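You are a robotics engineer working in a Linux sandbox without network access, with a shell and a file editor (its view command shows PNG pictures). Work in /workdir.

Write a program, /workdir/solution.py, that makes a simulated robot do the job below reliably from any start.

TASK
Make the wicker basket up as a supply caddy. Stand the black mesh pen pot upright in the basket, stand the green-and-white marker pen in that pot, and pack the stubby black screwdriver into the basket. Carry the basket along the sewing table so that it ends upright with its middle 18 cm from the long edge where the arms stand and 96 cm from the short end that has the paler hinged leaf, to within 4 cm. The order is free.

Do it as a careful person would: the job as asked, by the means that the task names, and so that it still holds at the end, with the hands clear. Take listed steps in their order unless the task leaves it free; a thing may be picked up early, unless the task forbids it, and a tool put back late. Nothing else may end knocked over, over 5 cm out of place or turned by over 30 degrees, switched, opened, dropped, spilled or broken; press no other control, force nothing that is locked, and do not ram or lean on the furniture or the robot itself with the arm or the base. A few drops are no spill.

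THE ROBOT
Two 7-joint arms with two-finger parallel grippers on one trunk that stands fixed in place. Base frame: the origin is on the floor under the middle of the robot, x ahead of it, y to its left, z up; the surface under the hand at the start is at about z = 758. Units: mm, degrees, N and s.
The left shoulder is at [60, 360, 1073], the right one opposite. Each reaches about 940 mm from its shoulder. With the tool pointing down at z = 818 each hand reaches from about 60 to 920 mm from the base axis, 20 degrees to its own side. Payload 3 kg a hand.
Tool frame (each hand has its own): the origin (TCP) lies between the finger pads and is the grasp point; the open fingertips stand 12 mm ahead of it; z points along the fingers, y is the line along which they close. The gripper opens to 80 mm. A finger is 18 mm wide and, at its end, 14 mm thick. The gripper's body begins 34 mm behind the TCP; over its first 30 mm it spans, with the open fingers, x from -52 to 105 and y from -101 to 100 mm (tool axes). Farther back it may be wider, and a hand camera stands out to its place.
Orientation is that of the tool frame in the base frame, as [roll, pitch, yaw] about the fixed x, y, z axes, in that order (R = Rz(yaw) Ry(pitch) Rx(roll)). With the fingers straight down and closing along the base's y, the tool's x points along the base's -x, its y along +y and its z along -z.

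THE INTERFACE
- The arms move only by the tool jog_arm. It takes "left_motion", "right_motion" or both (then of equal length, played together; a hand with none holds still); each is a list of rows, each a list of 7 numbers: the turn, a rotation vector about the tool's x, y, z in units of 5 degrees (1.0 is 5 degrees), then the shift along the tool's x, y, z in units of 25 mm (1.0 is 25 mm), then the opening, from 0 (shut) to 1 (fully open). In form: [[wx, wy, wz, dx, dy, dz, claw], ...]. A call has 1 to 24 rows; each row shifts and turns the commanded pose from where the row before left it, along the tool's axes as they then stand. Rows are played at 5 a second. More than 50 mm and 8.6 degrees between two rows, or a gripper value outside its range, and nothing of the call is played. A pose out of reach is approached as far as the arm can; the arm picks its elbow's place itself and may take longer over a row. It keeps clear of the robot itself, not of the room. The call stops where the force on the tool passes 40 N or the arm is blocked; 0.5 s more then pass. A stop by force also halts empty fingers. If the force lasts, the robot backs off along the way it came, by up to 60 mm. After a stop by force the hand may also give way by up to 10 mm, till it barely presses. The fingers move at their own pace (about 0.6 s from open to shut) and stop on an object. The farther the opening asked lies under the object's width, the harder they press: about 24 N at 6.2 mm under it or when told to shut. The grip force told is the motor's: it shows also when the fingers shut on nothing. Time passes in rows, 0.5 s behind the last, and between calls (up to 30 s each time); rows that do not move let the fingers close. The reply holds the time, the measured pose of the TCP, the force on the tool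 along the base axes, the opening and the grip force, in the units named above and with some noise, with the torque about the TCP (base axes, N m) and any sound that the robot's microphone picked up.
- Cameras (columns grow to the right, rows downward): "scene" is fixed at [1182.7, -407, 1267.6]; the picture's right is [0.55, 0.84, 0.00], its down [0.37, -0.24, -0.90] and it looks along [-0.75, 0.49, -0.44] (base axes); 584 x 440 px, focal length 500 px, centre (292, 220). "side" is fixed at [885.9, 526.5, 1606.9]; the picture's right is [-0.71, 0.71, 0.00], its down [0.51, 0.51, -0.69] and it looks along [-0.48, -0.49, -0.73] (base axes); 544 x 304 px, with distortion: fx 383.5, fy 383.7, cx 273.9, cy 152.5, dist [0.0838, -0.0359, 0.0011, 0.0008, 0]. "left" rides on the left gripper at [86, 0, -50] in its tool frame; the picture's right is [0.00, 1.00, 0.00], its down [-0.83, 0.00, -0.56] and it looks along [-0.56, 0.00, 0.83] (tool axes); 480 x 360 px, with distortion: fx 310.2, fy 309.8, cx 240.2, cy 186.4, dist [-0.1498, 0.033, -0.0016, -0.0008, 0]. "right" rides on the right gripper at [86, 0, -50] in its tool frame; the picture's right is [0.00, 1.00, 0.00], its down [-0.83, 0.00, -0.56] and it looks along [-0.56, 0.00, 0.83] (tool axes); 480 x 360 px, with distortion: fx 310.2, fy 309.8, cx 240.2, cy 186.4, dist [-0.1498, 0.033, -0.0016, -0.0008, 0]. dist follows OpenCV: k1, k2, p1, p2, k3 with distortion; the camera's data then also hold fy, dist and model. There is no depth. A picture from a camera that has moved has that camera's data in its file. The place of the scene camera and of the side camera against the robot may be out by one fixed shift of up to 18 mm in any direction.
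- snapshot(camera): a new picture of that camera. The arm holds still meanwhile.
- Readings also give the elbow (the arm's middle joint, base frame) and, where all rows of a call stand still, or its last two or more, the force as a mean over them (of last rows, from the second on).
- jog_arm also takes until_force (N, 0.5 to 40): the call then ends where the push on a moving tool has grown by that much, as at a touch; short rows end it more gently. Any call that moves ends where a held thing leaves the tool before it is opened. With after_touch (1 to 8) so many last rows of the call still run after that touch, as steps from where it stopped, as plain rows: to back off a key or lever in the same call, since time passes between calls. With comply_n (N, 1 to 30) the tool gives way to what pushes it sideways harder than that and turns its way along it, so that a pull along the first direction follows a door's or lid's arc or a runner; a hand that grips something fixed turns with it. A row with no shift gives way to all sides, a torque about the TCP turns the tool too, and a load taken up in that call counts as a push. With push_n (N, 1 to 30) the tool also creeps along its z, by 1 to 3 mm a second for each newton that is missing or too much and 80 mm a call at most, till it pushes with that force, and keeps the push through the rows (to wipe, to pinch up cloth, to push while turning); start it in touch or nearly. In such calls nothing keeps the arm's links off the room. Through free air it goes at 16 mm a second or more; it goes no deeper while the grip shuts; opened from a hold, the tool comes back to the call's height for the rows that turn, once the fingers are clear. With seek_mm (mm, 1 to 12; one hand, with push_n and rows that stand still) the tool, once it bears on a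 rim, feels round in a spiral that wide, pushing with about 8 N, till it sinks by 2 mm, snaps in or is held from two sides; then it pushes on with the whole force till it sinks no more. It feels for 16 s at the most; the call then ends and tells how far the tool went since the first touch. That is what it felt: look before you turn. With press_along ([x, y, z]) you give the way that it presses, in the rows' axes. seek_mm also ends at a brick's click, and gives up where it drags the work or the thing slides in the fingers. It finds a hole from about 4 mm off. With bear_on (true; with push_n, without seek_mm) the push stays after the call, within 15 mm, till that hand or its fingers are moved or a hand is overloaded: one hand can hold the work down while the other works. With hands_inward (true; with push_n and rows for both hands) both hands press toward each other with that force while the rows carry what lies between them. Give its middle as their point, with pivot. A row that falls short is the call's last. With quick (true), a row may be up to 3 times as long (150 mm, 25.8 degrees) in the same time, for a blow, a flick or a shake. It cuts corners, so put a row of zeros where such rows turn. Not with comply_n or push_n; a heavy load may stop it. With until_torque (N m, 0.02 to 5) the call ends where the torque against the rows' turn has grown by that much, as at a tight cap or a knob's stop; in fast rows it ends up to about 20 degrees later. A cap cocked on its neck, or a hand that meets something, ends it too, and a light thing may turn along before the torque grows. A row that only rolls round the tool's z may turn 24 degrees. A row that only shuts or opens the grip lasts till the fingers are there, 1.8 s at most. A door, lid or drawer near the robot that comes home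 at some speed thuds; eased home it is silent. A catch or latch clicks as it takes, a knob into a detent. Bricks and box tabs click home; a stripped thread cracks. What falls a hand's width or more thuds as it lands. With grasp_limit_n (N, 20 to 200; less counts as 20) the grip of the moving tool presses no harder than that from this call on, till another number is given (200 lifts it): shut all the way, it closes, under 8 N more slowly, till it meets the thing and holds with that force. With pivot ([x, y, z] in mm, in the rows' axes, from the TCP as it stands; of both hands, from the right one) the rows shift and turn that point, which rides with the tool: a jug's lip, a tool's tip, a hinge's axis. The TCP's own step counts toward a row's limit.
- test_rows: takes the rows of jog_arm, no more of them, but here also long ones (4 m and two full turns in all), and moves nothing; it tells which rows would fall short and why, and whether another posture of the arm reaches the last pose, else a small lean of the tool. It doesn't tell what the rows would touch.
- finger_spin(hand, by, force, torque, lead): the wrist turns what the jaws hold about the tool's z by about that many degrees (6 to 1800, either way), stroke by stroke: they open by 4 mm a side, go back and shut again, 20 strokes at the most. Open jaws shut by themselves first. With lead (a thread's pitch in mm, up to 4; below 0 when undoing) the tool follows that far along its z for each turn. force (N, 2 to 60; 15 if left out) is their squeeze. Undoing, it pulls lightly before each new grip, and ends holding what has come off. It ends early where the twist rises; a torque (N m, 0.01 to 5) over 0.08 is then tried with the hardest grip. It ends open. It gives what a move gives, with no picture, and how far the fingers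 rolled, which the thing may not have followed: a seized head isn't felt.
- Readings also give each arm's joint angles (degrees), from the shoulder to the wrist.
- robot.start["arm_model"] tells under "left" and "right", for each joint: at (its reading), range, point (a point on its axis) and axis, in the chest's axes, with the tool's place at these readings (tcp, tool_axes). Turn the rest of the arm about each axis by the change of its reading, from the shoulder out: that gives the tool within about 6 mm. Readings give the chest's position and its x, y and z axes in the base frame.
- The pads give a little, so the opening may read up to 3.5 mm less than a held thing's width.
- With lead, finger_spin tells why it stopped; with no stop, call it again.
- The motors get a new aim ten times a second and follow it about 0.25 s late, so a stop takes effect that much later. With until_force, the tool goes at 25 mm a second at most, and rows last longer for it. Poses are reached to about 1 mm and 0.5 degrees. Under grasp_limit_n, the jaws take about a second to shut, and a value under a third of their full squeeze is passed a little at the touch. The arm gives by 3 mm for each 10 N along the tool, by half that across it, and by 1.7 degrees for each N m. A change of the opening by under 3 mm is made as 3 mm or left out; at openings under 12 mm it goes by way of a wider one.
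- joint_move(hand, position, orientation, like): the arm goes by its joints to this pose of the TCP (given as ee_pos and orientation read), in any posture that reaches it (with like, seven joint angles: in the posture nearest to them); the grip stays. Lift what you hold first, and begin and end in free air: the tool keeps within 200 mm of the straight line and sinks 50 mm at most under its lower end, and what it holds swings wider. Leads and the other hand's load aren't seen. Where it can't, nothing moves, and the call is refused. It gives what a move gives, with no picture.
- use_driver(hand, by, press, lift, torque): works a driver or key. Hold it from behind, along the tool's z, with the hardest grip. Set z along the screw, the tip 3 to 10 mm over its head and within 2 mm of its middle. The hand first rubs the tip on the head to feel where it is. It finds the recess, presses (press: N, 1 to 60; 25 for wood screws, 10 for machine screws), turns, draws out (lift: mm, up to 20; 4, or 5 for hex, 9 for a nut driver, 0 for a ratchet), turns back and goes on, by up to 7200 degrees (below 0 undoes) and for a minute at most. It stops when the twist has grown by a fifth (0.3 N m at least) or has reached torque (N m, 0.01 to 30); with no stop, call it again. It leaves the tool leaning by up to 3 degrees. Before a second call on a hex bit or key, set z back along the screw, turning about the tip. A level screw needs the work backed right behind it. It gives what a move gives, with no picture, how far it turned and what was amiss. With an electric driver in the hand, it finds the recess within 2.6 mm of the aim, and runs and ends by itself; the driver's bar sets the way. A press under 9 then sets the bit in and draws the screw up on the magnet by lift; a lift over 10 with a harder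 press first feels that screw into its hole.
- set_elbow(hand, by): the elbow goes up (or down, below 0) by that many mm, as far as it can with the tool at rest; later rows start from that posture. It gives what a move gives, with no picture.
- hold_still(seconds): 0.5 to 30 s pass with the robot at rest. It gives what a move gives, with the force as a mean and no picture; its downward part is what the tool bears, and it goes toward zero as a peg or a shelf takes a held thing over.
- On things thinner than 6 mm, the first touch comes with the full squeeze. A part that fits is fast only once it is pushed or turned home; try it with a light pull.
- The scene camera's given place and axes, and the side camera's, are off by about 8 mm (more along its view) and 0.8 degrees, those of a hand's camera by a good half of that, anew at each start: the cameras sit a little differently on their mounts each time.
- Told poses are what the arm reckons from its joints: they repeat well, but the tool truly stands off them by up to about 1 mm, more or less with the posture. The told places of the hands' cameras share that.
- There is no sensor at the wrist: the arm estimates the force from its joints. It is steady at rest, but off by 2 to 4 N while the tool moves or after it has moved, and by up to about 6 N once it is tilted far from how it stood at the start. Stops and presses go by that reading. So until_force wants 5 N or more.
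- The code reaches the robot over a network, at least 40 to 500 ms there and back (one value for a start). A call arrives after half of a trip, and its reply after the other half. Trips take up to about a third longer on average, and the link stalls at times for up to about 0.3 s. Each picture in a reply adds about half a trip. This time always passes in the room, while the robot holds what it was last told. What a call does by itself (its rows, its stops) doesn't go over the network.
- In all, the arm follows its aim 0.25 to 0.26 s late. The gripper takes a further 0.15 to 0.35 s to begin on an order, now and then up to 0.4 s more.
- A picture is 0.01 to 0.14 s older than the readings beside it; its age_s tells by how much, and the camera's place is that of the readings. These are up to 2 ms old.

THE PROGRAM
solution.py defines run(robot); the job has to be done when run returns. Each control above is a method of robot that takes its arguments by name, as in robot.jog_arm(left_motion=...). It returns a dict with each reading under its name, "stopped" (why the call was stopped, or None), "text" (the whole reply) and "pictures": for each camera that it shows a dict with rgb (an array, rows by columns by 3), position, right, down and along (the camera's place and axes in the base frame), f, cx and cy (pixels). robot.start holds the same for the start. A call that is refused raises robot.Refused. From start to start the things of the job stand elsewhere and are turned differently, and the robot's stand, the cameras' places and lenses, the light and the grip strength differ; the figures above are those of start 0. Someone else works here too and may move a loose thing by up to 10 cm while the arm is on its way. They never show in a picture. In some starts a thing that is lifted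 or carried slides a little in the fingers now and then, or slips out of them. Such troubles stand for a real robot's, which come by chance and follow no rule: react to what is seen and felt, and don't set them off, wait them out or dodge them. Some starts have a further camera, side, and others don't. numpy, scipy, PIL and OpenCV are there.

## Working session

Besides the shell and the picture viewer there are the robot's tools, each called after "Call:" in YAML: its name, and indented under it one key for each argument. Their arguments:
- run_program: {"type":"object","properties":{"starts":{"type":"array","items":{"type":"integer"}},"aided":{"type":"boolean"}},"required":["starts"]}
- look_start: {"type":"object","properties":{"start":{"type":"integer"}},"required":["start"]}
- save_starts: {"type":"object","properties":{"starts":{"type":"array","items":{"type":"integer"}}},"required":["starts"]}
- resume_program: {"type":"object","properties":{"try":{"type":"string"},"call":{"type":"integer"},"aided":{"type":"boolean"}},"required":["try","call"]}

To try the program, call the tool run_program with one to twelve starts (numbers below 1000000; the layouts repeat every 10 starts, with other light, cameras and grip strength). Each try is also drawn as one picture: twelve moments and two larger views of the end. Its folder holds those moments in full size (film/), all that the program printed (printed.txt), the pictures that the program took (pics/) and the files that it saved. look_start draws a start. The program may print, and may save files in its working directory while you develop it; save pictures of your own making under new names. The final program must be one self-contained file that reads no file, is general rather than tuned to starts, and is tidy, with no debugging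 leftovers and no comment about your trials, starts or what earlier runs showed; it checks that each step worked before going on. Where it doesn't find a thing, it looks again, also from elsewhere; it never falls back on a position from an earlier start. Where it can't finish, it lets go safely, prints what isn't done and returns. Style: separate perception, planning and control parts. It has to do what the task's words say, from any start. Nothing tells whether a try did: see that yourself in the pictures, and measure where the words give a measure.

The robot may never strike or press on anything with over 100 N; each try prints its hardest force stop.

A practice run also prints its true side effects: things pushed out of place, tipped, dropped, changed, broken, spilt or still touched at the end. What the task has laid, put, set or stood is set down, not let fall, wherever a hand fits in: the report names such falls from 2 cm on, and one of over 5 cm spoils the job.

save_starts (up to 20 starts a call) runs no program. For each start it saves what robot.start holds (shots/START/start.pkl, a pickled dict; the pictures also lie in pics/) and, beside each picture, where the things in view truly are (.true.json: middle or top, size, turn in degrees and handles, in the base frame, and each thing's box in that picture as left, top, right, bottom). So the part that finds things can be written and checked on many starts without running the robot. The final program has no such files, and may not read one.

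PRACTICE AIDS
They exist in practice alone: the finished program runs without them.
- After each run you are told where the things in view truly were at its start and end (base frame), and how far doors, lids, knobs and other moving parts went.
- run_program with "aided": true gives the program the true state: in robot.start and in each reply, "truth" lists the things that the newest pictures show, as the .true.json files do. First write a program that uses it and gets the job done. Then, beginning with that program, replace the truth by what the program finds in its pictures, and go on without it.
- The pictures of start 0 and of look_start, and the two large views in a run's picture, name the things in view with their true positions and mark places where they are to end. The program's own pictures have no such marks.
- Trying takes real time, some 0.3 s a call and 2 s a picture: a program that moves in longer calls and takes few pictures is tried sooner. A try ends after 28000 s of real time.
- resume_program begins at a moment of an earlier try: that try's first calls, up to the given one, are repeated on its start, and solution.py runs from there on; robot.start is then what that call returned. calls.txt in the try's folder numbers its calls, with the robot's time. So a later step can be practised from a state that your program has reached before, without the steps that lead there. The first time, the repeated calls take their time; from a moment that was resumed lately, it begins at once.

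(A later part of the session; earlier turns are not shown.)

```bash
cd /workdir; cat dev/src/00_models.py dev/src/10_perception.py
```

```text
"""Make up the wicker basket as a supply caddy and carry it to its place on the sewing table.

The screwdriver is laid in the basket, the pen pot is stood beside it, the marker is stood in
the pot, and both hands carry the basket. Everything is found with the hand cameras, and each
step is chosen from a fresh look at the work, so a step that failed is simply done again.

Lengths are in mm and angles in degrees, in the base frame. A tool pose is the array
[x, y, z, heading, pitch, roll]: with the fingers down, the camera side of the hand faces
`heading`; a positive pitch lifts that side.
"""
from collections import Counter
from contextlib import suppress
from dataclasses import dataclass, replace

import cv2
import numpy as np
from scipy.ndimage import map_coordinates
from scipy.spatial.transform import Rotation

# ======================================================================================
# Models: the job, the things and the robot
# ======================================================================================

TABLE_Z = 758.0
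GOAL = (180.0, 960.0)          # the basket's middle, from the long edge and from the leaf's end
GOAL_SLACK = 28.0              # of the 40 mm allowed; the rest covers the error of measuring
TABLE_LENGTH = 1720.0
MACHINE_FROM, MACHINE_HEIGHT = 505.0, 260.0    # the sewing machine: behind the long edge, and above the table
MACHINE_MIDDLE, MACHINE_HALF = 765.0, 205.0    # from the leaf's end
CLUTTER_BEHIND = 65.0          # beside the machine, small things stand this much farther back

BASKET, POT, MARKER, DRIVER = "basket", "pen pot", "marker", "screwdriver"
STRADDLED_POT = "straddled pen pot"            # with the fingers round its outside, not on its wall
BASKET_RIM = np.array([159.0, 109.0])          # outer half sizes
BASKET_FOOT = np.array([149.0, 97.0])
BASKET_HEIGHT, BASKET_FLOOR, BASKET_WALL, BASKET_CORNER = 100.0, 8.0, 13.0, 32.0
POT_RADIUS, POT_HEIGHT, POT_FLOOR, POT_WALL = 40.0, 98.0, 7.0, 3.5
MARKER_HALF = 67.5
CAP_RADIUS, BARREL_RADIUS, HANDLE_RADIUS = 9.5, 8.5, 17.0
RODS = {MARKER: [(-58.0, 58.0, CAP_RADIUS)],   # capsules along the axis: from, to, radius
        DRIVER: [(-5.0, 20.0, HANDLE_RADIUS), (20.0, 70.0, 3.5)]}
LYING_HEIGHT = {MARKER: 9.0, DRIVER: 16.0, POT: POT_RADIUS}

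HANDS = ("left", "right")
SIDE = {"left": 1.0, "right": -1.0}
OTHER = {"left": "right", "right": "left"}
SHOULDER = {hand: np.array([60.0, 360.0 * SIDE[hand], 1073.0]) for hand in HANDS}
CAMERA_AT = np.array([86.0, 0.0, -50.0])       # in the tool frame
CAMERA_TILT = 34.0                             # the pitch at which a hand camera looks straight down
WRIST_BEHIND, WRIST_OFFSET, WRIST_TWIST, FOREARM_RADIUS = 207.0, 88.0, 155.0, 75.0
ARM_FOLDED, ARM_STRETCH = 230.0, 712.0         # from the shoulder to the wrist
FULL_OPENING, FINGER_WIDTH = 80.0, 18.0
FINGER_EDGES = np.array([[(3, -11.7), (8.5, -6.5)], [(9.5, -6), (9.5, 9.4)], [(9.5, 9.4), (14.4, 9.4)],    # of its white part:
                         [(14.4, 9.4), (14.4, -6)], [(16, -6.5), (23, -17)]])       # behind the pad's face, and tool z
UP = np.array([0.0, 0.0, 1.0])


class Setback(Exception):
    """A step did not go as planned; the work has to be looked at anew."""


class Obstruction(Setback):
    """A hand did not get where it was to go, so it had better go elsewhere next time."""


def unit(degrees):
    """Level unit vectors for the given headings."""
    angle = np.radians(degrees)
    return np.stack([np.cos(angle), np.sin(angle), np.zeros_like(angle)], axis=-1)


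def heading_of(vector):
    return np.degrees(np.arctan2(vector[..., 1], vector[..., 0]))


def wrapped(degrees, period=360.0):
    return (degrees + period / 2) % period - period / 2


def length(vectors):
    return np.linalg.norm(vectors, axis=-1)


def normalised(vectors):
    return vectors / np.maximum(length(vectors), 1e-9)[..., None]


def grid(*ranges):
    """All combinations of the given values, one per row."""
    return np.stack(np.meshgrid(*ranges, indexing="ij"), axis=-1).reshape(-1, len(ranges)).astype(float)


def at_height(points, z):
    points = np.asarray(points, float)
    return np.concatenate([points[..., :2], np.broadcast_to(z, points.shape[:-1])[..., None]], axis=-1)


def tool_axes(poses):
    """Rotation matrices of tool poses; their columns are the tool's x, y and z."""
    poses = np.asarray(poses, float)
    angles = np.stack([180.0 + poses[..., 5], -poses[..., 4], poses[..., 3]], axis=-1)
    matrices = Rotation.from_euler("xyz", angles.reshape(-1, 3), degrees=True).as_matrix()
    return matrices.reshape(poses.shape[:-1] + (3, 3))


def shifted(poses, offset):
    poses = np.array(poses, float)
    poses[..., :3] += offset
    return poses


def box_distance(points, half):
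    """Signed distance of level points from a rectangle with the basket's round corners."""
    excess = np.abs(points) - (half - BASKET_CORNER)
    return length(np.maximum(excess, 0)) + np.minimum(excess.max(axis=-1), 0) - BASKET_CORNER


@dataclass(frozen=True, eq=False)
class Thing:
    """A thing's pose. Basket: middle of its foot, long side. Pot: middle of its base, toward the
    mouth. Marker: middle, toward the cap. Screwdriver: middle of the grip, toward the tip."""
    kind: str
    origin: np.ndarray
    axis: np.ndarray
    score: float = 1.0

    @property
    def upright(self):
        return abs(self.axis[2]) > 0.7

    @property
    def grip(self):
        """What the fingers have to deal with, for a thing given in the tool frame."""
        return STRADDLED_POT if self.kind == POT and not self.upright else self.kind

    def level_coordinates(self, points):
        """The points along and across the thing's level axis."""
        return (points - self.origin) @ np.stack([self.axis, np.cross(UP, self.axis)], axis=1)

    def covers(self, points, margin=0.0):
        """Whether the points lie over the basket's foot."""
        return box_distance(self.level_coordinates(points), BASKET_FOOT) < margin

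    def distance(self, points):
        """Distance of the points from the thing; the basket's floor counts as part of the table."""
        offset = points - self.origin
        if self.kind == BASKET:
            rise = np.clip(offset[..., 2:] / (BASKET_HEIGHT - 15), 0, 1)
            middle = BASKET_FOOT + (BASKET_RIM - BASKET_FOOT) * rise - BASKET_WALL / 2
            beside = np.abs(box_distance(self.level_coordinates(points), middle))
            above = np.maximum(offset[..., 2] - BASKET_HEIGHT + BASKET_WALL / 2, 0)
            return np.hypot(beside, above) - BASKET_WALL / 2
        along = offset @ self.axis
        radial = length(offset - along[..., None] * self.axis)
        if self.kind == POT:
            beyond = along - np.clip(along, 0, POT_HEIGHT)
            return np.hypot(radial - POT_RADIUS + POT_WALL / 2, beyond) - POT_WALL / 2
        return np.min([np.hypot(radial, along - np.clip(along, start, end)) - radius
                       for start, end, radius in RODS[self.kind]], axis=0)

    def spheres(self):
        """Rows of centre and radius that stand for a small thing in checks for room."""
        if self.kind == POT:
            first = normalised(np.cross(self.axis, [0.3, 1.0, 0.1]))
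            ring = unit(np.arange(0, 360, 20.0))[:, :2] @ np.stack([first, np.cross(self.axis, first)])
            centres = np.concatenate([self.origin + ring * (POT_RADIUS - 6) + self.axis * along
                                      for along in np.linspace(6, POT_HEIGHT - 6, 5)])
            return np.c_[centres, np.full(len(centres), 6.0)]
        return np.array([[*(self.origin + self.axis * along), radius]
                         for start, end, radius in RODS[self.kind] for along in np.linspace(start, end, 9)])

    def seen_from(self, pose):
        """The thing in the frame of a tool at this pose."""
        axes = tool_axes(pose)
        return replace(self, origin=(self.origin - pose[:3]) @ axes, axis=self.axis @ axes)

    def carried_to(self, pose):
        """A thing given in the tool frame, in the base frame."""
        axes = tool_axes(pose)
        return replace(self, origin=pose[:3] + axes @ self.origin, axis=axes @ self.axis)


def displacement(before, after):
    """How far a thing has moved; for the basket, how far its ends have."""
    shift = length(after.origin - before.origin)
    if before.kind != BASKET:
        return shift
    return shift + np.radians(abs(wrapped(heading_of(after.axis) - heading_of(before.axis), 180))) * BASKET_RIM[0] / 2


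@dataclass(frozen=True, eq=False)
class Table:
    """The corner where the long edge by the arms meets the leaf's end, and the way inward."""
    corner: np.ndarray
    inward: np.ndarray

    def place(self, from_edge, from_end):
        return (self.corner + np.multiply.outer(from_edge, self.inward)
                + np.multiply.outer(from_end, np.cross(self.inward, UP)))

    def spots(self, spacing):
        """Points all over the part of the table that is in front of the sewing machine."""
        return self.place(*grid(np.arange(0, MACHINE_FROM - 25, spacing), np.arange(0, TABLE_LENGTH, spacing)).T)

    def coordinates(self, points):
        offset = points - self.corner
        return offset @ self.inward, offset @ np.cross(self.inward, UP)

    def in_front(self, points):
        """Whether the points lie over the table, in front of the sewing machine."""
        from_edge = self.coordinates(points)[0]
        return (from_edge > 0) & (from_edge < MACHINE_FROM - 25)

    def machine_distance(self, points):
        from_edge, from_end = self.coordinates(points)
        beside = np.abs(from_end - MACHINE_MIDDLE) - MACHINE_HALF
        before = np.maximum(MACHINE_FROM - from_edge, np.minimum(beside, MACHINE_FROM + CLUTTER_BEHIND - from_edge))
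        return np.maximum(before, points[..., 2] - TABLE_Z - MACHINE_HEIGHT)


# Rows of centre and radius, in the tool frame, that stand for a hand's body, camera and wrist
HAND_BODY = np.vstack([grid([-18, 0, 18], np.linspace(-93, 93, 13), [-42, -66, -92], [8]),
                       grid([-44], [-12, 12], [-42, -60, -78], [8]),
                       [[92, 0, -60, 23], [72, 0, -78, 10], [55, 0, -92, 10],
                        [0, 0, -130, 48], [0, 0, -170, 50], [0, 0, -WRIST_BEHIND, 62]]])


def finger_spheres(opening):
    gap = opening / 2
    finger = np.vstack([grid([-4, 4], [gap + 5, gap + 9], [7, -2], [5]),
                        grid([-4, 4], [gap + 7, gap + 19], [-13, -25], [6])])
    return np.vstack([finger, finger * [1, -1, 1, 1]])


def forearm_points(hand, poses):
    """Where the wrist's middle and the forearm next to it may be at their lowest, for each pose."""
    pointing = tool_axes(poses)[..., 2]
    flange = poses[..., :3] - WRIST_BEHIND * pointing
    outward = at_height(flange - SHOULDER[hand], 0.0)
    wrist = flange - WRIST_OFFSET * normalised(outward - (outward * pointing).sum(axis=-1, keepdims=True) * pointing)
    return np.stack([wrist, wrist + 110 * normalised(SHOULDER[hand] + UP * 100 - wrist)], axis=-2)


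def placed_spheres(spheres, poses):
    """Centres in the base frame of spheres that ride with the tool, for each pose."""
    poses = np.asarray(poses, float)
    return poses[..., None, :3] + spheres[:, :3] @ np.swapaxes(tool_axes(poses), -1, -2)


# ======================================================================================
# Perception: a thing's outline is laid over colour maps of the pictures and moved till it fits
# ======================================================================================

SURE = {"table": 0.45, BASKET: 0.4, POT: 0.48, DRIVER: 0.6, MARKER: 0.45, "marker in pot": 0.3, "held marker": 0.4}
LIKELY = -0.15                 # a fit this far short of sure is worth a second look
ALL_ROUND = np.arange(0.0, 180.0, 10.0)        # the headings that a basket can have


def ramp(values, zero, one):
    return np.clip((values - zero) / (one - zero), 0, 1)


def log_colours(rgb):
    """Logarithms of the colour channels, and of red and blue against green."""
    logs = np.log(cv2.GaussianBlur(rgb.astype(np.float32), (0, 0), 0.8) + 6)
    return logs, logs[..., 0] - logs[..., 1], logs[..., 2] - logs[..., 1]


def wood_tint(rgb):
    """Red and blue against green of the table's wood: the reddest large area of a picture."""
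    _, red, blue = log_colours(rgb)
    warm = (blue < -0.15) & (red > 0.1)
    wood = warm & (np.abs(red - np.percentile(red[warm], 75)) < 0.08)
    return float(np.median(red[wood])), float(np.median(blue[wood]))


class View:
    """One picture with its camera, as maps of how much each pixel looks like each material."""

    def __init__(self, picture, tint, camera_shift=0.0, robot_spheres=np.empty((0, 4))):
        self.position = np.asarray(picture["position"], float) + camera_shift
        self.axes = np.array([picture["right"], picture["down"], picture["along"]], float)
        self.focal = picture["f"], picture.get("fy", picture["f"])
        self.centre = picture["cx"], picture["cy"]
        self.dist = picture.get("dist", np.zeros(5))

        logs, red, blue = log_colours(picture["rgb"])
        red, blue = red - tint[0], blue - tint[1]
        yellow = -(red + 1.16 * blue)
        colourless = ramp(cv2.dilate(blue, np.ones((5, 5))), 0.9, 0.65) * ramp(red, -0.8, -0.65)     # nor the edge of blue cloth
        grey = colourless * ramp(blue, 0.05, 0.3)
        warm = (blue < 0.15) & (red > -0.35)
        light = logs[..., 1] - np.median(logs[..., 1][warm] if warm.mean() > 0.02 else logs[..., 1])
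        self.maps = {
            "wood": ramp(red, -0.27, -0.12) * ramp(blue, 0.35, 0.2) * ramp(red, 0.35, 0.2),
            "wicker": np.minimum(ramp(yellow, 0.06, 0.18), ramp(yellow, 0.55, 0.4)) * ramp(blue, 0.3, 0.18),
            "black": grey * ramp(light, 0.55, 0.15),
            "mesh": colourless * ramp(blue, 0.0, 0.55) * ramp(light, 0.55, 0.15),
            "white": grey * ramp(light, 0.0, 0.5),
            "green": ramp(red, -0.52, -0.75) * ramp(blue, 0.4, 0.22) * ramp(blue, -0.45, -0.3),
            "brightness": np.exp(logs[..., 1])}
        hidden = self._hidden_by(robot_spheres, red.shape)
        for values in self.maps.values():
            values[hidden] = np.nan

    def _hidden_by(self, spheres, shape):
        mask = np.zeros(shape, np.uint8)
        columns, rows = self.project(spheres[:, :3])
        radii = self.focal[0] * spheres[:, 3] / np.maximum((spheres[:, :3] - self.position) @ self.axes[2], 1)
        for column, row, radius in zip(columns, rows, radii):
            if abs(column) + abs(row) < 2000:
                cv2.circle(mask, (int(column), int(row)), int(radius), 1, -1)
        return mask > 0

    def project(self, points):
        """Columns and rows of the points; those behind the camera land far outside."""
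        local = (points - self.position) @ self.axes.T
        depth = np.maximum(local[..., 2], 1e-3)
        x, y = np.clip(local[..., 0] / depth, -9, 9), np.clip(local[..., 1] / depth, -9, 9)
< truncated lines 321-357 >
... 0.5, 0.25, 0.125):
            for _ in range(8):
                trials = parameters + moves * scale
                values = score(trials)
                parameters = trials[values.argmax()]
                if values.argmax() == 0:
                    break
        fits.append((parameters, float(values.max())))
    return max(fits, key=lambda fit: fit[1])


def find_camera_shift(view, pose, opening):
    """How far a hand camera sits from its told place, in the tool frame, going by where the white
    fingers are in its picture."""
    starts, ends = FINGER_EDGES[:, 0], FINGER_EDGES[:, 1]
    outward = normalised(ends - starts)[:, ::-1] * [-1, 1]
    on_edges = np.linspace(starts, ends, 6)[1:-1] + [opening / 2, 0]

    def probes(way):
        points = np.concatenate([on_edges + way * gap * outward for gap in (0.5, 1.4)]).reshape(-1, 2)
        return np.vstack([np.c_[np.full(len(points), FINGER_WIDTH / 2), points * [finger, 1]] for finger in (-1, 1)])

    def score(shifts):
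        inner, outer = (view.sample("brightness", pose[:3] + (probes(way) - shifts[:, None]) @ tool_axes(pose).T) for way in (-1, 1))
        return mean_in_sight(np.tanh((inner - outer) / 100), 0.7)

    return best_fit(score, grid(*[np.arange(-15, 15.1, 1.25)] * 3), [0.8] * 3)[0]


def find_table(views):
    """The table's corner at the end that has the pale leaf, or None."""
    def probes(corners, offsets):
        inward = unit(corners[:, 2])[:, None]
        offsets = np.asarray(offsets, float)
        return (at_height(corners, TABLE_Z)[:, None] + offsets[:, :1] * inward
                + offsets[:, 1:] * np.cross(inward, UP))

    def score(edge_length, depths):
        edge = [((depth, along), (-depth, along)) for along in np.arange(40, edge_length, 25) for depth in depths]
        end = [((across, depth), (across, -depth)) for across in np.arange(40, 290, 15) for depth in depths]

        def contrast(corners, pairs):
            inner, outer = (probes(corners, side) for side in zip(*pairs))
            steps = [view.sample("wood", inner) - view.sample("wood", outer) for view in views]
            return mean_in_sight(np.concatenate(steps, axis=-1), 0.5 / len(views))

        return lambda corners: (contrast(corners, edge) + contrast(corners, end)) / 2

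    seeds = grid(np.arange(300, 650, 16), np.arange(450, 1100, 16), np.arange(-15, 16, 3))
    rough, _ = best_fit(score(600, [14]), seeds, [8, 8, 1.5])
    corner, quality = best_fit(score(1400, [3, 6, 12]), rough + grid([0], [0], np.arange(-3, 3.1, 0.5)), [4, 4, 0.3], keep=2)
    on_leaf = probes(corner[None], grid(np.arange(350, 450, 15), np.arange(50, 230, 15)))
    leaf = max(mean_in_sight(view.sample("wicker", on_leaf), 0.1)[0] for view in views)
    if quality < SURE["table"] or leaf < 0.15:
        return None
    return Table(at_height(corner, TABLE_Z), unit(corner[2]))


def basket_fit(view, poses, widths, needed=0.5):
    """How well wicker fills the outline that a basket at each (x, y, heading) would have."""
    outward = unit(np.r_[np.repeat([0, 180], 9), np.repeat([90, 270], 13), 45, 135, 225, 315].astype(float))[:, :2]
    spread = np.r_[np.tile(np.linspace(-1, 1, 9), 2), np.tile(np.linspace(-1, 1, 13), 2), np.zeros(4)]
    sign = np.where(np.abs(outward) > 0.1, np.sign(outward), spread[:, None])
    frames = np.stack([unit(poses[:, 2]), unit(poses[:, 2] + 90)], axis=1)
    rim_z = TABLE_Z + BASKET_HEIGHT - BASKET_WALL / 2
    rim, foot = (at_height(poses, z)[:, None] + (sign * (half - BASKET_CORNER) + outward * BASKET_CORNER) @ frames
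                 for half, z in ((BASKET_RIM, rim_z), (BASKET_FOOT, TABLE_Z + 5)))
    normals = outward @ frames
    foot = view.position + (foot - view.position) * (view.position[2] - rim_z) / (view.position[2] - TABLE_Z - 5)
    outline = np.where(((foot - rim) * normals).sum(axis=-1, keepdims=True) > 0, foot, rim)
    inner, outer = (np.concatenate([outline + normals * side * width for width in widths], axis=1) for side in (-1, 1))
    return view.contrast("wicker", inner, outer, needed)


def find_basket(view, spots, headings):
    """The basket that fits best, with its middle near one of the spots."""
    seeds = np.c_[np.repeat(spots[:, :2], len(headings), axis=0), np.tile(headings, len(spots))]
    rough, _ = best_fit(lambda poses: basket_fit(view, poses, (10, 24)), seeds, [10, 10, 4], keep=3)
    pose, quality = best_fit(lambda poses: basket_fit(view, poses, (2.5, 5, 9)), rough[None], [4, 4, 1.5])
    return Thing(BASKET, at_height(pose, TABLE_Z), unit(pose[2]), quality)


def rim_in_place(views, basket):
    """Whether close views, each of a part of the rim, show the basket's outline where it should be."""
    pose = np.r_[basket.origin[:2], heading_of(basket.axis)]
    poses = pose + grid(np.arange(-110, 111, 5), np.arange(-110, 111, 5), [0])
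    fits = sum(basket_fit(view, poses, (4, 10), needed=0.1) for view in views)
    return fits[length(poses - pose) <= 12].max() > 0.85 * fits.max()


def rod_probes(view, origins, axes, stations):
    """Points at (along, across) on rods, across being the way their outline is seen from the view. A third and
    a fourth number are the radii of an end face and of a band round the rod, which a slanted view shifts."""
    along, aside, end_radius, band_radius = np.array([(*station, 0.0, 0.0)[:4] for station in stations]).T
    sight = normalised(origins - view.position)
    across = np.cross(axes, sight)
    slant = ((axes * sight).sum(axis=-1) / np.maximum(length(across), 0.55))[:, None]
    along = along + np.abs(slant) * end_radius * np.sign(along) + slant * band_radius
    return origins[:, None] + along[..., None] * axes[:, None] + aside[:, None] * normalised(across)[:, None]


def rod_contrast(view, origins, axes, material, pairs, needed=0.7):
    inner, outer = (rod_probes(view, origins, axes, side) for side in zip(*pairs))
    return view.contrast(material, inner, outer, needed)


def flanks(alongs, inner, outer):
    return [((along, side * inner), (along, side * outer)) for along in alongs for side in (-1, 1)]


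def marker_fit(view, origins, axes):
    """How well a green cap and a white barrel lie where each of these markers has them."""
    on_cap, on_barrel = (22.5, 0, 0, 8), (13.5, 0, 0, 8)
    cap = flanks(np.arange(24, 64, 6), 5.5, 13.5) + [((63, 0, 6), (72, 0, 6)), (on_cap, on_barrel)] * 2
    barrel = flanks(np.arange(-54, 13, 8), 5, 12.5) + [((-55, 0, 0, 8), (-64, 0, 0, 8)), (on_barrel, on_cap)] * 2
    parts = [rod_contrast(view, origins, axes, "green", cap, 0.5), rod_contrast(view, origins, axes, "white", barrel, 0.5)]
    return (np.min(parts, axis=0) + np.mean(parts, axis=0)) / 2


def driver_fit(view, origins, axes):
    """How well a black grip with a thin shaft lies where each of these screwdrivers has them."""
    sides = flanks([-12, -4, 4, 12], 13.5, 22) + flanks([-8, 8], 5, 30) + flanks([20, 27], 9.5, 19)
    butt = [((-20 + gap, across, 15), (-20 - gap, across, 15)) for gap in (2.5, 5, 10) for across in (-6, 0, 6)]
    front = [((31 - gap, across, 3), (31 + gap, across, 3)) for gap in (2.5, 5, 10) for across in (-7.5, 7.5)]
    grip = [rod_contrast(view, origins, axes, "black", pairs) for pairs in (sides[::2], sides[1::2], butt, front)]
    shaft = sum(rod_contrast(view, origins, axes, material, flanks(np.arange(44, 72, 4), 0.5, 8), 0.4)
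                for material in ("black", "white"))
    return 0.3 * np.min(grip, axis=0) + 0.45 * np.average(grip, axis=0, weights=[2, 2, 1, 1]) + 0.25 * shaft.clip(max=1)


def pot_fit(view, origins, axes):
    """How well a solid base and a thin rim lie where each of these pots has them."""
    first = normalised(np.cross(axes, [0.013, 0.007, 1.0]))
    circle = unit(np.arange(0, 360, 12.0))
    radial = circle[:, :1] * first[:, None] + circle[:, 1:2] * np.cross(axes, first)[:, None]
    tangent = np.cross(axes[:, None], radial)

    def ring(along, radius):
        points = (origins + axes * along)[:, None] + radial * radius
        across = normalised(np.cross(tangent, points - view.position))
        return points, across * np.sign((across * radial).sum(axis=-1, keepdims=True))

    def off_axis(points, along):
        """How far from the pot's axis the lines of sight through the points cross that level."""
        centres, rays = (origins + axes * along - view.position)[:, None], points - view.position
        share = (centres * axes[:, None]).sum(axis=-1) / ((rays * axes[:, None]).sum(axis=-1) + 1e-9)
        return length(rays * share[..., None] - centres)

    def steps(inner, outer):
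        """Outer probes that meet another solid part of the pot tell nothing."""
        on_pot = ((off_axis(outer, POT_FLOOR) < POT_RADIUS + 3)
                  | (np.abs(off_axis(outer, POT_HEIGHT - 3) - POT_RADIUS + 2) < 4))
        return np.where(on_pot, np.nan, np.tanh(2.5 * (view.sample("mesh", inner) - view.sample("mesh", outer))))

    rim, across = ring(POT_HEIGHT - 2, POT_RADIUS - 1.5)
    ridge = mean_in_sight(np.fmin(*(steps(rim, rim + across * gap) for gap in (-6, 6))), 0.4)
    base, across = ring(POT_FLOOR, POT_RADIUS)
    disc = mean_in_sight(np.hstack([steps(base - across * inner, base + across * outer)
                                    for inner, outer in ((3, 5), (6, 10), (14, 17))]), 0.4)
    return 0.6 * np.minimum(ridge + 0.2, disc) + 0.2 * (ridge + disc)


def support_height(points, basket):
    """Height of what lies under the points: the basket's floor or the table."""
    return TABLE_Z + BASKET_FLOOR * basket.covers(at_height(points, TABLE_Z))


def behind_wall(view, points, basket):
    """Whether a wall of the basket stands between the camera and the points."""
    share = (TABLE_Z + BASKET_HEIGHT - points[..., 2:]) / (view.position[2] - points[..., 2:])
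    at_rim = points + (view.position - points) * share
    return (box_distance(basket.level_coordinates(at_rim), BASKET_RIM) < 0) != basket.covers(points)


def find_resting(view, kind, spots, basket):
    """The marker, screwdriver or pot that fits best, resting near one of the spots."""
    fit, material, anchor, spread = {MARKER: (marker_fit, "green", 43.0, 2.0), DRIVER: (driver_fit, "black", 0.0, 6.0),
                                     POT: (pot_fit, "black", 0.0, 25.0)}[kind]

    def lying(poses):
        axes = unit(poses[:, 2])
        return at_height(poses, support_height(poses, basket) + LYING_HEIGHT[kind]) - anchor * axes, axes

    def standing(poses):
        return at_height(poses, support_height(poses, basket)), np.tile(UP, (len(poses), 1))

    def search(posture, height, headings, steps):
        points = at_height(spots, support_height(spots, basket) + height)
        patch = view.sample(material, points[:, None] + unit(np.arange(0, 360, 60.0)) * spread)
        likely = spots[(mean_in_sight(patch, 0.5) > 0.4) & ~behind_wall(view, points, basket)]
        seeds = np.c_[np.repeat(likely[:, :2], len(headings), axis=0), np.tile(headings, len(likely))]
        pose, quality = best_fit(lambda poses: fit(view, *posture(poses)), seeds, steps)
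        origins, axes = posture(pose[None])
        return Thing(kind, origins[0], axes[0], quality)

    fits = [search(standing, POT_FLOOR, [0.0], [4, 4, 0])] if kind == POT else []
    if not fits or sureness(fits[0]) < 0:
        fits.append(search(lying, LYING_HEIGHT[kind], np.arange(0, 360, 10.0), [4, 4, 5]))
    return max(fits, key=sureness)


def find_marker_in_pot(view, pot):
    """The marker that fits best among those standing in the pot."""
    depth = POT_HEIGHT - POT_FLOOR
    play = POT_RADIUS - POT_WALL - BARREL_RADIUS + 2

    def posture(rests, cap_up):
        """Rows of where the marker meets the pot's floor and where it passes the mouth."""
        foot = pot.origin + at_height(rests[:, :2], POT_FLOOR + 2)
        rising = normalised(at_height(rests[:, 2:] - rests[:, :2], depth))
        return foot + rising * MARKER_HALF, rising * cap_up

    def inside(rests):
        return np.maximum(length(rests[:, :2]), length(rests[:, 2:])) <= play

    seeds = grid(*[np.arange(-28, 29, 7)] * 4)
    markers = []
    for cap_up in (-1, 1):
        rest, quality = best_fit(lambda rests: marker_fit(view, *posture(rests, cap_up)) * inside(rests),
                                 seeds[inside(seeds)], [4] * 4)
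        origins, axes = posture(rest[None], cap_up)
        markers.append(Thing(MARKER, origins[0], axes[0], quality))
    return max(markers, key=sureness)


def sureness(thing):
    """Above zero for a fit that is good enough to be the thing."""
    return thing.score - SURE["marker in pot" if thing.kind == MARKER and thing.upright else thing.kind]


def find_thing(view, kind, spots, known):
    """What fits best near the spots, given the other things that are known."""
    if kind == BASKET:
        return find_basket(view, spots[::9], ALL_ROUND)
    pot = known.get(POT)
    if kind == POT or not (pot and pot.upright):
        return find_resting(view, kind, spots, known[BASKET])
    in_pot = length((spots - pot.origin)[:, :2]) < POT_RADIUS + 8
    fits = [find_resting(view, kind, spots[~in_pot], known[BASKET])]
    if kind == MARKER and in_pot.any():
        fits.append(find_marker_in_pot(view, pot))
    return max(fits, key=sureness)


def find_near(view, kind, point, radius, table, known):
    """What fits best within the radius of the point."""
    spots = at_height(point[:2] + grid(*[np.arange(-radius, radius + 1, 6)] * 2), TABLE_Z)
    thing = find_thing(view, kind, spots[table.in_front(spots)], known)
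    if kind == BASKET and thing.axis @ known[BASKET].axis < 0:
        return replace(thing, axis=-thing.axis)
    return thing


def find_held_marker(view, pose, expected):
    """The marker, in the tool frame, as it has swung between the pads of a hand at this pose."""
    way = np.sign(expected.origin @ expected.axis)       # +1: the cap points away from the fingers
    reach = abs(expected.origin @ expected.axis)

    def posture(slopes):
        outward = unit(slopes)[..., [0, 2, 1]]
        return expected.origin + (outward - expected.axis * way) * reach, outward * way

    def score(holds):
        """Rows of the slope, and of how far the view may be out along the marker and across it."""
        origins, directions = posture(holds[:, 0])
        origins = origins + directions * holds[:, 1:2] + holds[:, 2:] * [0, 1, 0]
        fit = marker_fit(view, pose[:3] + origins @ tool_axes(pose).T, directions @ tool_axes(pose).T)
        return fit - 0.006 * length(origins - expected.origin).clip(max=15)

    hold, quality = best_fit(score, grid(np.arange(-10, 135, 3), np.arange(-16, 17, 4), [-5, 0, 5]), [2, 2, 1])
    return Thing(MARKER, *posture(hold[0]), quality)


def clutter_at(view, points):
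    """From 0 to 1, how surely something other than the basket covers the table at the points."""
    points = at_height(points, TABLE_Z)
    return np.nan_to_num(1 - view.sample("wood", points) - view.sample("wicker", points)).clip(min=0)
```

```bash
cd /workdir; sed -n 60,125p dev/src/10_perception.py; cat dev/src/20_planning.py | head -230
```

```text
        radii = self.focal[0] * spheres[:, 3] / np.maximum((spheres[:, :3] - self.position) @ self.axes[2], 1)
        for column, row, radius in zip(columns, rows, radii):
            if abs(column) + abs(row) < 2000:
                cv2.circle(mask, (int(column), int(row)), int(radius), 1, -1)
        return mask > 0

    def project(self, points):
        """Columns and rows of the points; those behind the camera land far outside."""
        local = (points - self.position) @ self.axes.T
        depth = np.maximum(local[..., 2], 1e-3)
        x, y = np.clip(local[..., 0] / depth, -9, 9), np.clip(local[..., 1] / depth, -9, 9)
        k1, k2, p1, p2, k3 = self.dist
        r2 = x * x + y * y
        gain = 1 + r2 * (k1 + r2 * (k2 + r2 * k3))
        column = self.centre[0] + self.focal[0] * (x * gain + 2 * p1 * x * y + p2 * (r2 + 2 * x * x))
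        row = self.centre[1] + self.focal[1] * (y * gain + p1 * (r2 + 2 * y * y) + 2 * p2 * x * y)
        return np.where((r2 < 2.5) & (local[..., 2] > 20), column, -1e4), row

    def shows(self, point):
        """Whether the point lies within the picture."""
        column, row = self.project(point)
        rows, columns = self.maps["wood"].shape
        return 0 < column < columns and 0 < row < rows

    def sample(self, material, points):
        """The map's values at the points; NaN where they are not in sight."""
        columns, rows = self.project(points)
        return map_coordinates(self.maps[material], [rows, columns], order=1, cval=np.nan)

    def contrast(self, material, inner, outer, needed=0.7):
        """How much more of the material the inner probes meet than their outer partners."""
        return mean_in_sight(self.sample(material, inner) - self.sample(material, outer), needed)


def mean_in_sight(values, needed):
    """Mean over the last axis, marked down where less than the needed share is in sight."""
    return np.nansum(values, axis=-1) / np.maximum(np.isfinite(values).sum(axis=-1), needed * values.shape[-1])


def best_fit(score, seeds, steps, keep=5):
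    """The parameters with the highest score, and that score, climbing from the best seeds."""
    if not len(seeds):
        return np.zeros(len(steps)), 0.0
    values = np.concatenate([score(seeds[i:i + 2000]) for i in range(0, len(seeds), 2000)])
    moves = grid(*[[0, -1, 1]] * len(steps)) * steps
    fits = []
    for parameters in seeds[np.argsort(-values)[:keep]]:
        for scale in (1.0, 0.5, 0.25, 0.125):
            for _ in range(8):
                trials = parameters + moves * scale
                values = score(trials)
                parameters = trials[values.argmax()]
                if values.argmax() == 0:
                    break
        fits.append((parameters, float(values.max())))
    return max(fits, key=lambda fit: fit[1])


def find_camera_shift(view, pose, opening):
    """How far a hand camera sits from its told place, in the tool frame, going by where the white
    fingers are in its picture."""
    starts, ends = FINGER_EDGES[:, 0], FINGER_EDGES[:, 1]
    outward = normalised(ends - starts)[:, ::-1] * [-1, 1]
    on_edges = np.linspace(starts, ends, 6)[1:-1] + [opening / 2, 0]

    def probes(way):
# ======================================================================================
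# Planning: many hand poses are tried against a model of the scene and ranked by the room they leave
# ======================================================================================

ROOM_NEEDED, ROOM_AMPLE = 5.0, 22.0
GROUND_CREDIT = 20.0           # heights are known far better than places, so a hand may pass nearer the table
OPENING = {DRIVER: 64.0, POT: 40.0, STRADDLED_POT: FULL_OPENING, MARKER: 54.0, BASKET: 44.0}   # on the way to a thing
RELEASE = {DRIVER: 52.0, POT: 28.0, STRADDLED_POT: FULL_OPENING, MARKER: 40.0, BASKET: 40.0}
GRIP_AT = {DRIVER: 3.0, POT: 80.0, STRADDLED_POT: 42.0, MARKER: 47.0}  # along the thing's axis
RIM_GRIP_Z, RIM_GRIP_AT = TABLE_Z + 82.0, np.array([154.5, 104.5])
WALL_FLARE, CARRY_LIFT = 8.0, 38.0
RESTING_HEIGHT = {**LYING_HEIGHT, POT: 0.0, STRADDLED_POT: LYING_HEIGHT[POT]}
DRIVER_OFF_MIDDLE = 26.0       # as far along the basket as a hand fits in; the pot takes the other half
HEADINGS = np.arange(-60.0, 480.0, 15.0)


@dataclass(frozen=True, eq=False)
class Scene:
    table: Table
    things: dict

    def plus(self, *things):
        return replace(self, things={**self.things, **{thing.kind: thing for thing in things}})

    def minus(self, *kinds):
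        return replace(self, things={kind: thing for kind, thing in self.things.items() if kind not in kinds})

    def contents(self):
        """The things that are in the basket."""
        basket = self.things[BASKET]
        return [thing for kind, thing in self.things.items() if kind != BASKET and basket.covers(thing.origin)]

    def loose(self):
        """The small things that are outside the basket."""
        return [thing for kind, thing in self.things.items() if kind != BASKET and thing not in self.contents()]

    def with_basket_at(self, basket):
        """The scene after the basket has gone there with all that is in it."""
        before, after = (np.r_[place.origin, heading_of(place.axis), 0, 0] for place in (self.things[BASKET], basket))
        return self.plus(basket, *(thing.seen_from(before).carried_to(after) for thing in self.contents()))

    def distance(self, points):
        return np.min([self.table.machine_distance(points)] + [thing.distance(points) for thing in self.things.values()], axis=0)

    def room_for_hand(self, poses, opening, touched=None):
        """Least distance of the hand from everything; its fingers may be at the touched thing."""
        spheres = np.vstack([HAND_BODY, finger_spheres(opening)])
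        centres = placed_spheres(spheres, poses)
        gaps = np.minimum(self.minus(touched).distance(centres),
                          centres[..., 2] - support_height(centres, self.things[BASKET]) + GROUND_CREDIT)
        if touched in self.things:
            body = slice(len(HAND_BODY))
            gaps[..., body] = np.minimum(gaps[..., body], self.things[touched].distance(centres[..., body, :]) + 8)
        return (gaps - spheres[:, 3]).min(axis=-1)

    def room_for_arm(self, hand, poses):
        points = forearm_points(hand, poses)
        return np.minimum(self.distance(points), points[..., 2] - TABLE_Z).min(axis=-1) - FOREARM_RADIUS

    def room_for_load(self, poses, load):
        spheres = load.spheres()
        return (self.distance(placed_spheres(spheres, poses)) - spheres[:, 3]).min(axis=-1)


@dataclass(frozen=True, eq=False)
class Option:
    """A pose for a hand, and the way along which it leaves that pose."""
    hand: str
    pose: np.ndarray
    merit: float
    way_out: np.ndarray

    def backed_off(self, distance):
        return shifted(self.pose, self.way_out * distance)


def reach_margin(hand, poses):
    """Roughly how far the arm is from its full stretch (mm) or its wrist from its stop (degrees)."""
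    pointing = tool_axes(poses)[..., 2]
    flange = poses[..., :3] - WRIST_BEHIND * pointing - SHOULDER[hand]
    sideways = flange - (flange * pointing).sum(axis=-1, keepdims=True) * pointing
    stretch = length(flange - WRIST_OFFSET * normalised(sideways))
    twist = np.abs(poses[..., 3] - heading_of(flange) - (180 - 45 * SIDE[hand]))
    return np.min([ARM_STRETCH - stretch, stretch - ARM_FOLDED, WRIST_TWIST - twist], axis=0)


def ease(hand, poses):
    """Zero for a posture well within the arm's range, and the lower the nearer it is to a limit."""
    return 0.25 * np.minimum(reach_margin(hand, poses) - 50, 0)


def ranked(scene, hand, poses, room, liking, ways_out=UP):
    """The poses that have room and are in reach, the best first."""
    room = np.minimum(room, scene.room_for_arm(hand, poses))
    merit = np.minimum(room, ROOM_AMPLE) + ease(hand, poses) + liking
    usable = (room > ROOM_NEEDED) & (reach_margin(hand, poses) > 0)
    ways_out = np.broadcast_to(ways_out, (len(poses), 3))
    return [Option(hand, poses[i], merit[i], ways_out[i]) for i in np.argsort(-merit) if usable[i]]


def best_first(options):
    return sorted(options, key=lambda option: -option.merit)


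def shunning(options, poses):
    """The options, marked down where they are near those poses, and doubly so where they are turned alike."""
    def penalty(option):
        return sum(15 * np.exp(-(length(option.pose[:3] - pose[:3]) / 70) ** 2) * (1 + (length(option.pose[3:] - pose[3:]) < 14))
                   for pose in poses)

    return [replace(option, merit=option.merit - penalty(option)) for option in options] if poses else options


def arm_gap(hand, poses, other_spheres):
    """Distance of the hand and its wrist, at each pose, from the other arm."""
    points = placed_spheres(grid([0], [0], [-50, -130, -WRIST_BEHIND]), poses)
    return (length(points[..., None, :] - other_spheres[:, :3]) - other_spheres[:, 3]).min(axis=(-1, -2)) - 110


def posed(points, headings, pitches, rolls=0.0):
    poses = np.zeros((len(headings), 6))
    poses[:, :3], poses[:, 3], poses[:, 4], poses[:, 5] = points, headings, pitches, rolls
    return poses


def level_pitch(load):
    """The pitch of the hand at which a pot held by its wall is upright, or another held thing level."""
    slope = np.degrees(np.arctan2(load.axis[2], load.axis[0]))
    return wrapped(slope + 90) if load.grip == POT else wrapped(slope - 40, 180) + 40


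def holding(load, points, headings, tilts=0.0):
    """Poses that bring the origin of what the hand holds to the points, so much tilted from its rest."""
    poses = posed(points, headings, level_pitch(load) + tilts)
    return shifted(poses, -tool_axes(poses) @ load.origin)


def plan_look(scene, hand, point, distance, near_heading, along=None):
    """Poses from which the hand's camera has the point in the clear part of its picture:
    from above, or at a slant along a heading."""
    headings, pitches = (grid(HEADINGS, CAMERA_TILT + np.arange(-32, 9, 8)) if along is None
                         else grid(along + np.arange(-180, 721, 180), [-8, 0])).T
    poses = posed(point, headings, pitches)
    sight = np.radians(CAMERA_TILT - 6)
    poses = shifted(poses, -tool_axes(poses) @ (CAMERA_AT + distance * np.array([-np.sin(sight), 0, np.cos(sight)])))
    liking = -0.5 * np.abs(pitches - CAMERA_TILT + 6) - 0.04 * np.abs(headings - near_heading)
    return ranked(scene, hand, poses, scene.room_for_hand(poses, FULL_OPENING) - 25, liking)


def plan_watch(scene, hand):
    """Poses on the hand's own side from which its camera sees into the basket, past the other hand."""
    bearings, elevations, pitches = grid(np.arange(60, 131, 10) * SIDE[hand], [42, 48], [-20, -10, 0]).T
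    slant = unit(bearings) * np.cos(np.radians(elevations))[:, None] + UP * np.sin(np.radians(elevations))[:, None]
    poses = posed(scene.things[BASKET].origin + UP * 80 + 460 * slant, bearings % 360, pitches)
    poses = shifted(poses, -tool_axes(poses) @ CAMERA_AT)
    liking = -0.1 * np.abs(np.abs(bearings) - 100) - 0.3 * np.abs(pitches + 90 - CAMERA_TILT - elevations - 5)
    return ranked(scene, hand, poses, scene.room_for_hand(poses, FULL_OPENING) - 25, liking)


def rod_grasps(rod, basket, alongs, skews, pitches, rolls=(0,)):
    """Poses for taking a lying rod, and how much each is liked. The fingers are so far along it
    toward the hand's back, and so much askew."""
    alongs, skews, pitches, rolls, turns = grid(alongs, skews, pitches, rolls, np.arange(-180, 721, 180)).T
    headings = heading_of(rod.axis) + turns
    points = rod.origin - unit(headings) * alongs[:, None] + rod.axis * GRIP_AT[DRIVER] * (rod.kind == DRIVER)
    poses = posed(points, headings + skews, pitches, rolls)
    finger_drop = np.abs(tool_axes(poses)[:, 2]) @ [FINGER_WIDTH / 2, OPENING[rod.kind] / 2 + 14, 12]
    poses[:, 2] = np.maximum(poses[:, 2], support_height(rod.origin, basket) + finger_drop + 2.5)
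    return poses, -0.4 * np.abs(skews) - 0.05 * np.abs(alongs) - np.abs(rolls)


def wall_grasps(pot, height, pitches):
    """Poses for taking a standing pot by its wall, and how much each is liked."""
    headings, sides, pitches = grid(HEADINGS, [-90, 90], pitches).T
    points = pot.origin + UP * height + unit(headings + sides) * (POT_RADIUS - POT_WALL / 2)
    return posed(points, headings, pitches), -0.2 * np.abs(pitches) - 0.02 * np.abs(headings - 180)


def proper_grasps(thing, basket):
    """Sets of poses at which the fingers hold the thing as the job needs it, each with the likings and the ways out."""
    if thing.kind == DRIVER:
        yield *rod_grasps(thing, basket, [0], [0], [-15, 0, 10, 20]), UP
    elif thing.kind == MARKER:
        poses, _ = rod_grasps(thing, basket, [GRIP_AT[MARKER]], [0], [0, 15, 25, 32, 37])
        yield poses, 0.6 * poses[:, 4], UP
    elif thing.upright:
        yield *wall_grasps(thing, GRIP_AT[POT], [-15, 0, 15]), UP


def makeshift_grasps(thing, basket):
    """The same for holds that only serve to bring the thing to a better place on the table."""
    if thing.kind == DRIVER:
        yield *rod_grasps(thing, basket, [0], np.arange(-39, 40, 13), [-15, 0, 15, 28, 40], [-12, 0, 12]), UP
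    elif thing.kind == MARKER:
        yield *rod_grasps(thing, basket, np.arange(-50, 51, 25), np.arange(-40, 41, 20), [-15, 0, 15, 27, 37]), UP
    elif thing.upright:
        yield *wall_grasps(thing, POT_HEIGHT - 9, [20, 30]), UP
    else:
        headings, sides = grid(heading_of(thing.axis) + [-180, 180, 540], [-90, 90]).T
        points = thing.origin + thing.axis * (POT_HEIGHT - 11) + unit(headings + sides) * (POT_RADIUS - POT_WALL / 2)
        poses = posed(points + UP * 4, headings, 63.0)
        yield poses, np.full(len(poses), 25.0), -tool_axes(poses)[..., 2]
        headings, pitches, alongs, rises = grid(heading_of(thing.axis) + np.arange(-180, 721, 180),
                                                [0, 20, 40], [0, 35], [10, 16, 24]).T
        points = thing.origin + thing.axis * GRIP_AT[STRADDLED_POT] - unit(headings) * alongs[:, None]
        yield posed(points + np.outer(rises, UP), headings, pitches), -1.5 * rises - 0.1 * alongs, UP


def plan_grasp(scene, kind, grasps):
    """Ways to take the thing with one of those grasps; a proper one for the screwdriver also has to fit into the basket."""
    thing, options = scene.things[kind], []
    for poses, liking, ways_out in grasps(thing, scene.things[BASKET]):
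        opening = OPENING[thing.seen_from(poses[0]).grip]
        room = np.min([scene.room_for_hand(shifted(poses, ways_out * distance), opening, touched=kind)
                       for distance in (0, 40, 80)], axis=0)
        options += [option for hand in HANDS
                    for option in ranked(scene, hand, poses, room, liking - 0.02 * length(thing.origin - SHOULDER[hand]), ways_out)]
    if kind == DRIVER and grasps is proper_grasps:
        places = [plan_packing(scene.minus(kind), option.hand, thing.seen_from(option.pose)) for option in options]
        options = [replace(option, merit=option.merit + place[0].merit) for option, place in zip(options, places) if place]
    return best_first(options)


def plan_any_grasp(scene, kind):
    return plan_grasp(scene, kind, proper_grasps) or plan_grasp(scene, kind, makeshift_grasps)


def plan_unpacking(scene, kind):
    """Which other thing to take out of the basket, and how, so that a hand fits in for this one; or None."""
    others = [thing.kind for thing in scene.contents() if thing.kind != kind]
```

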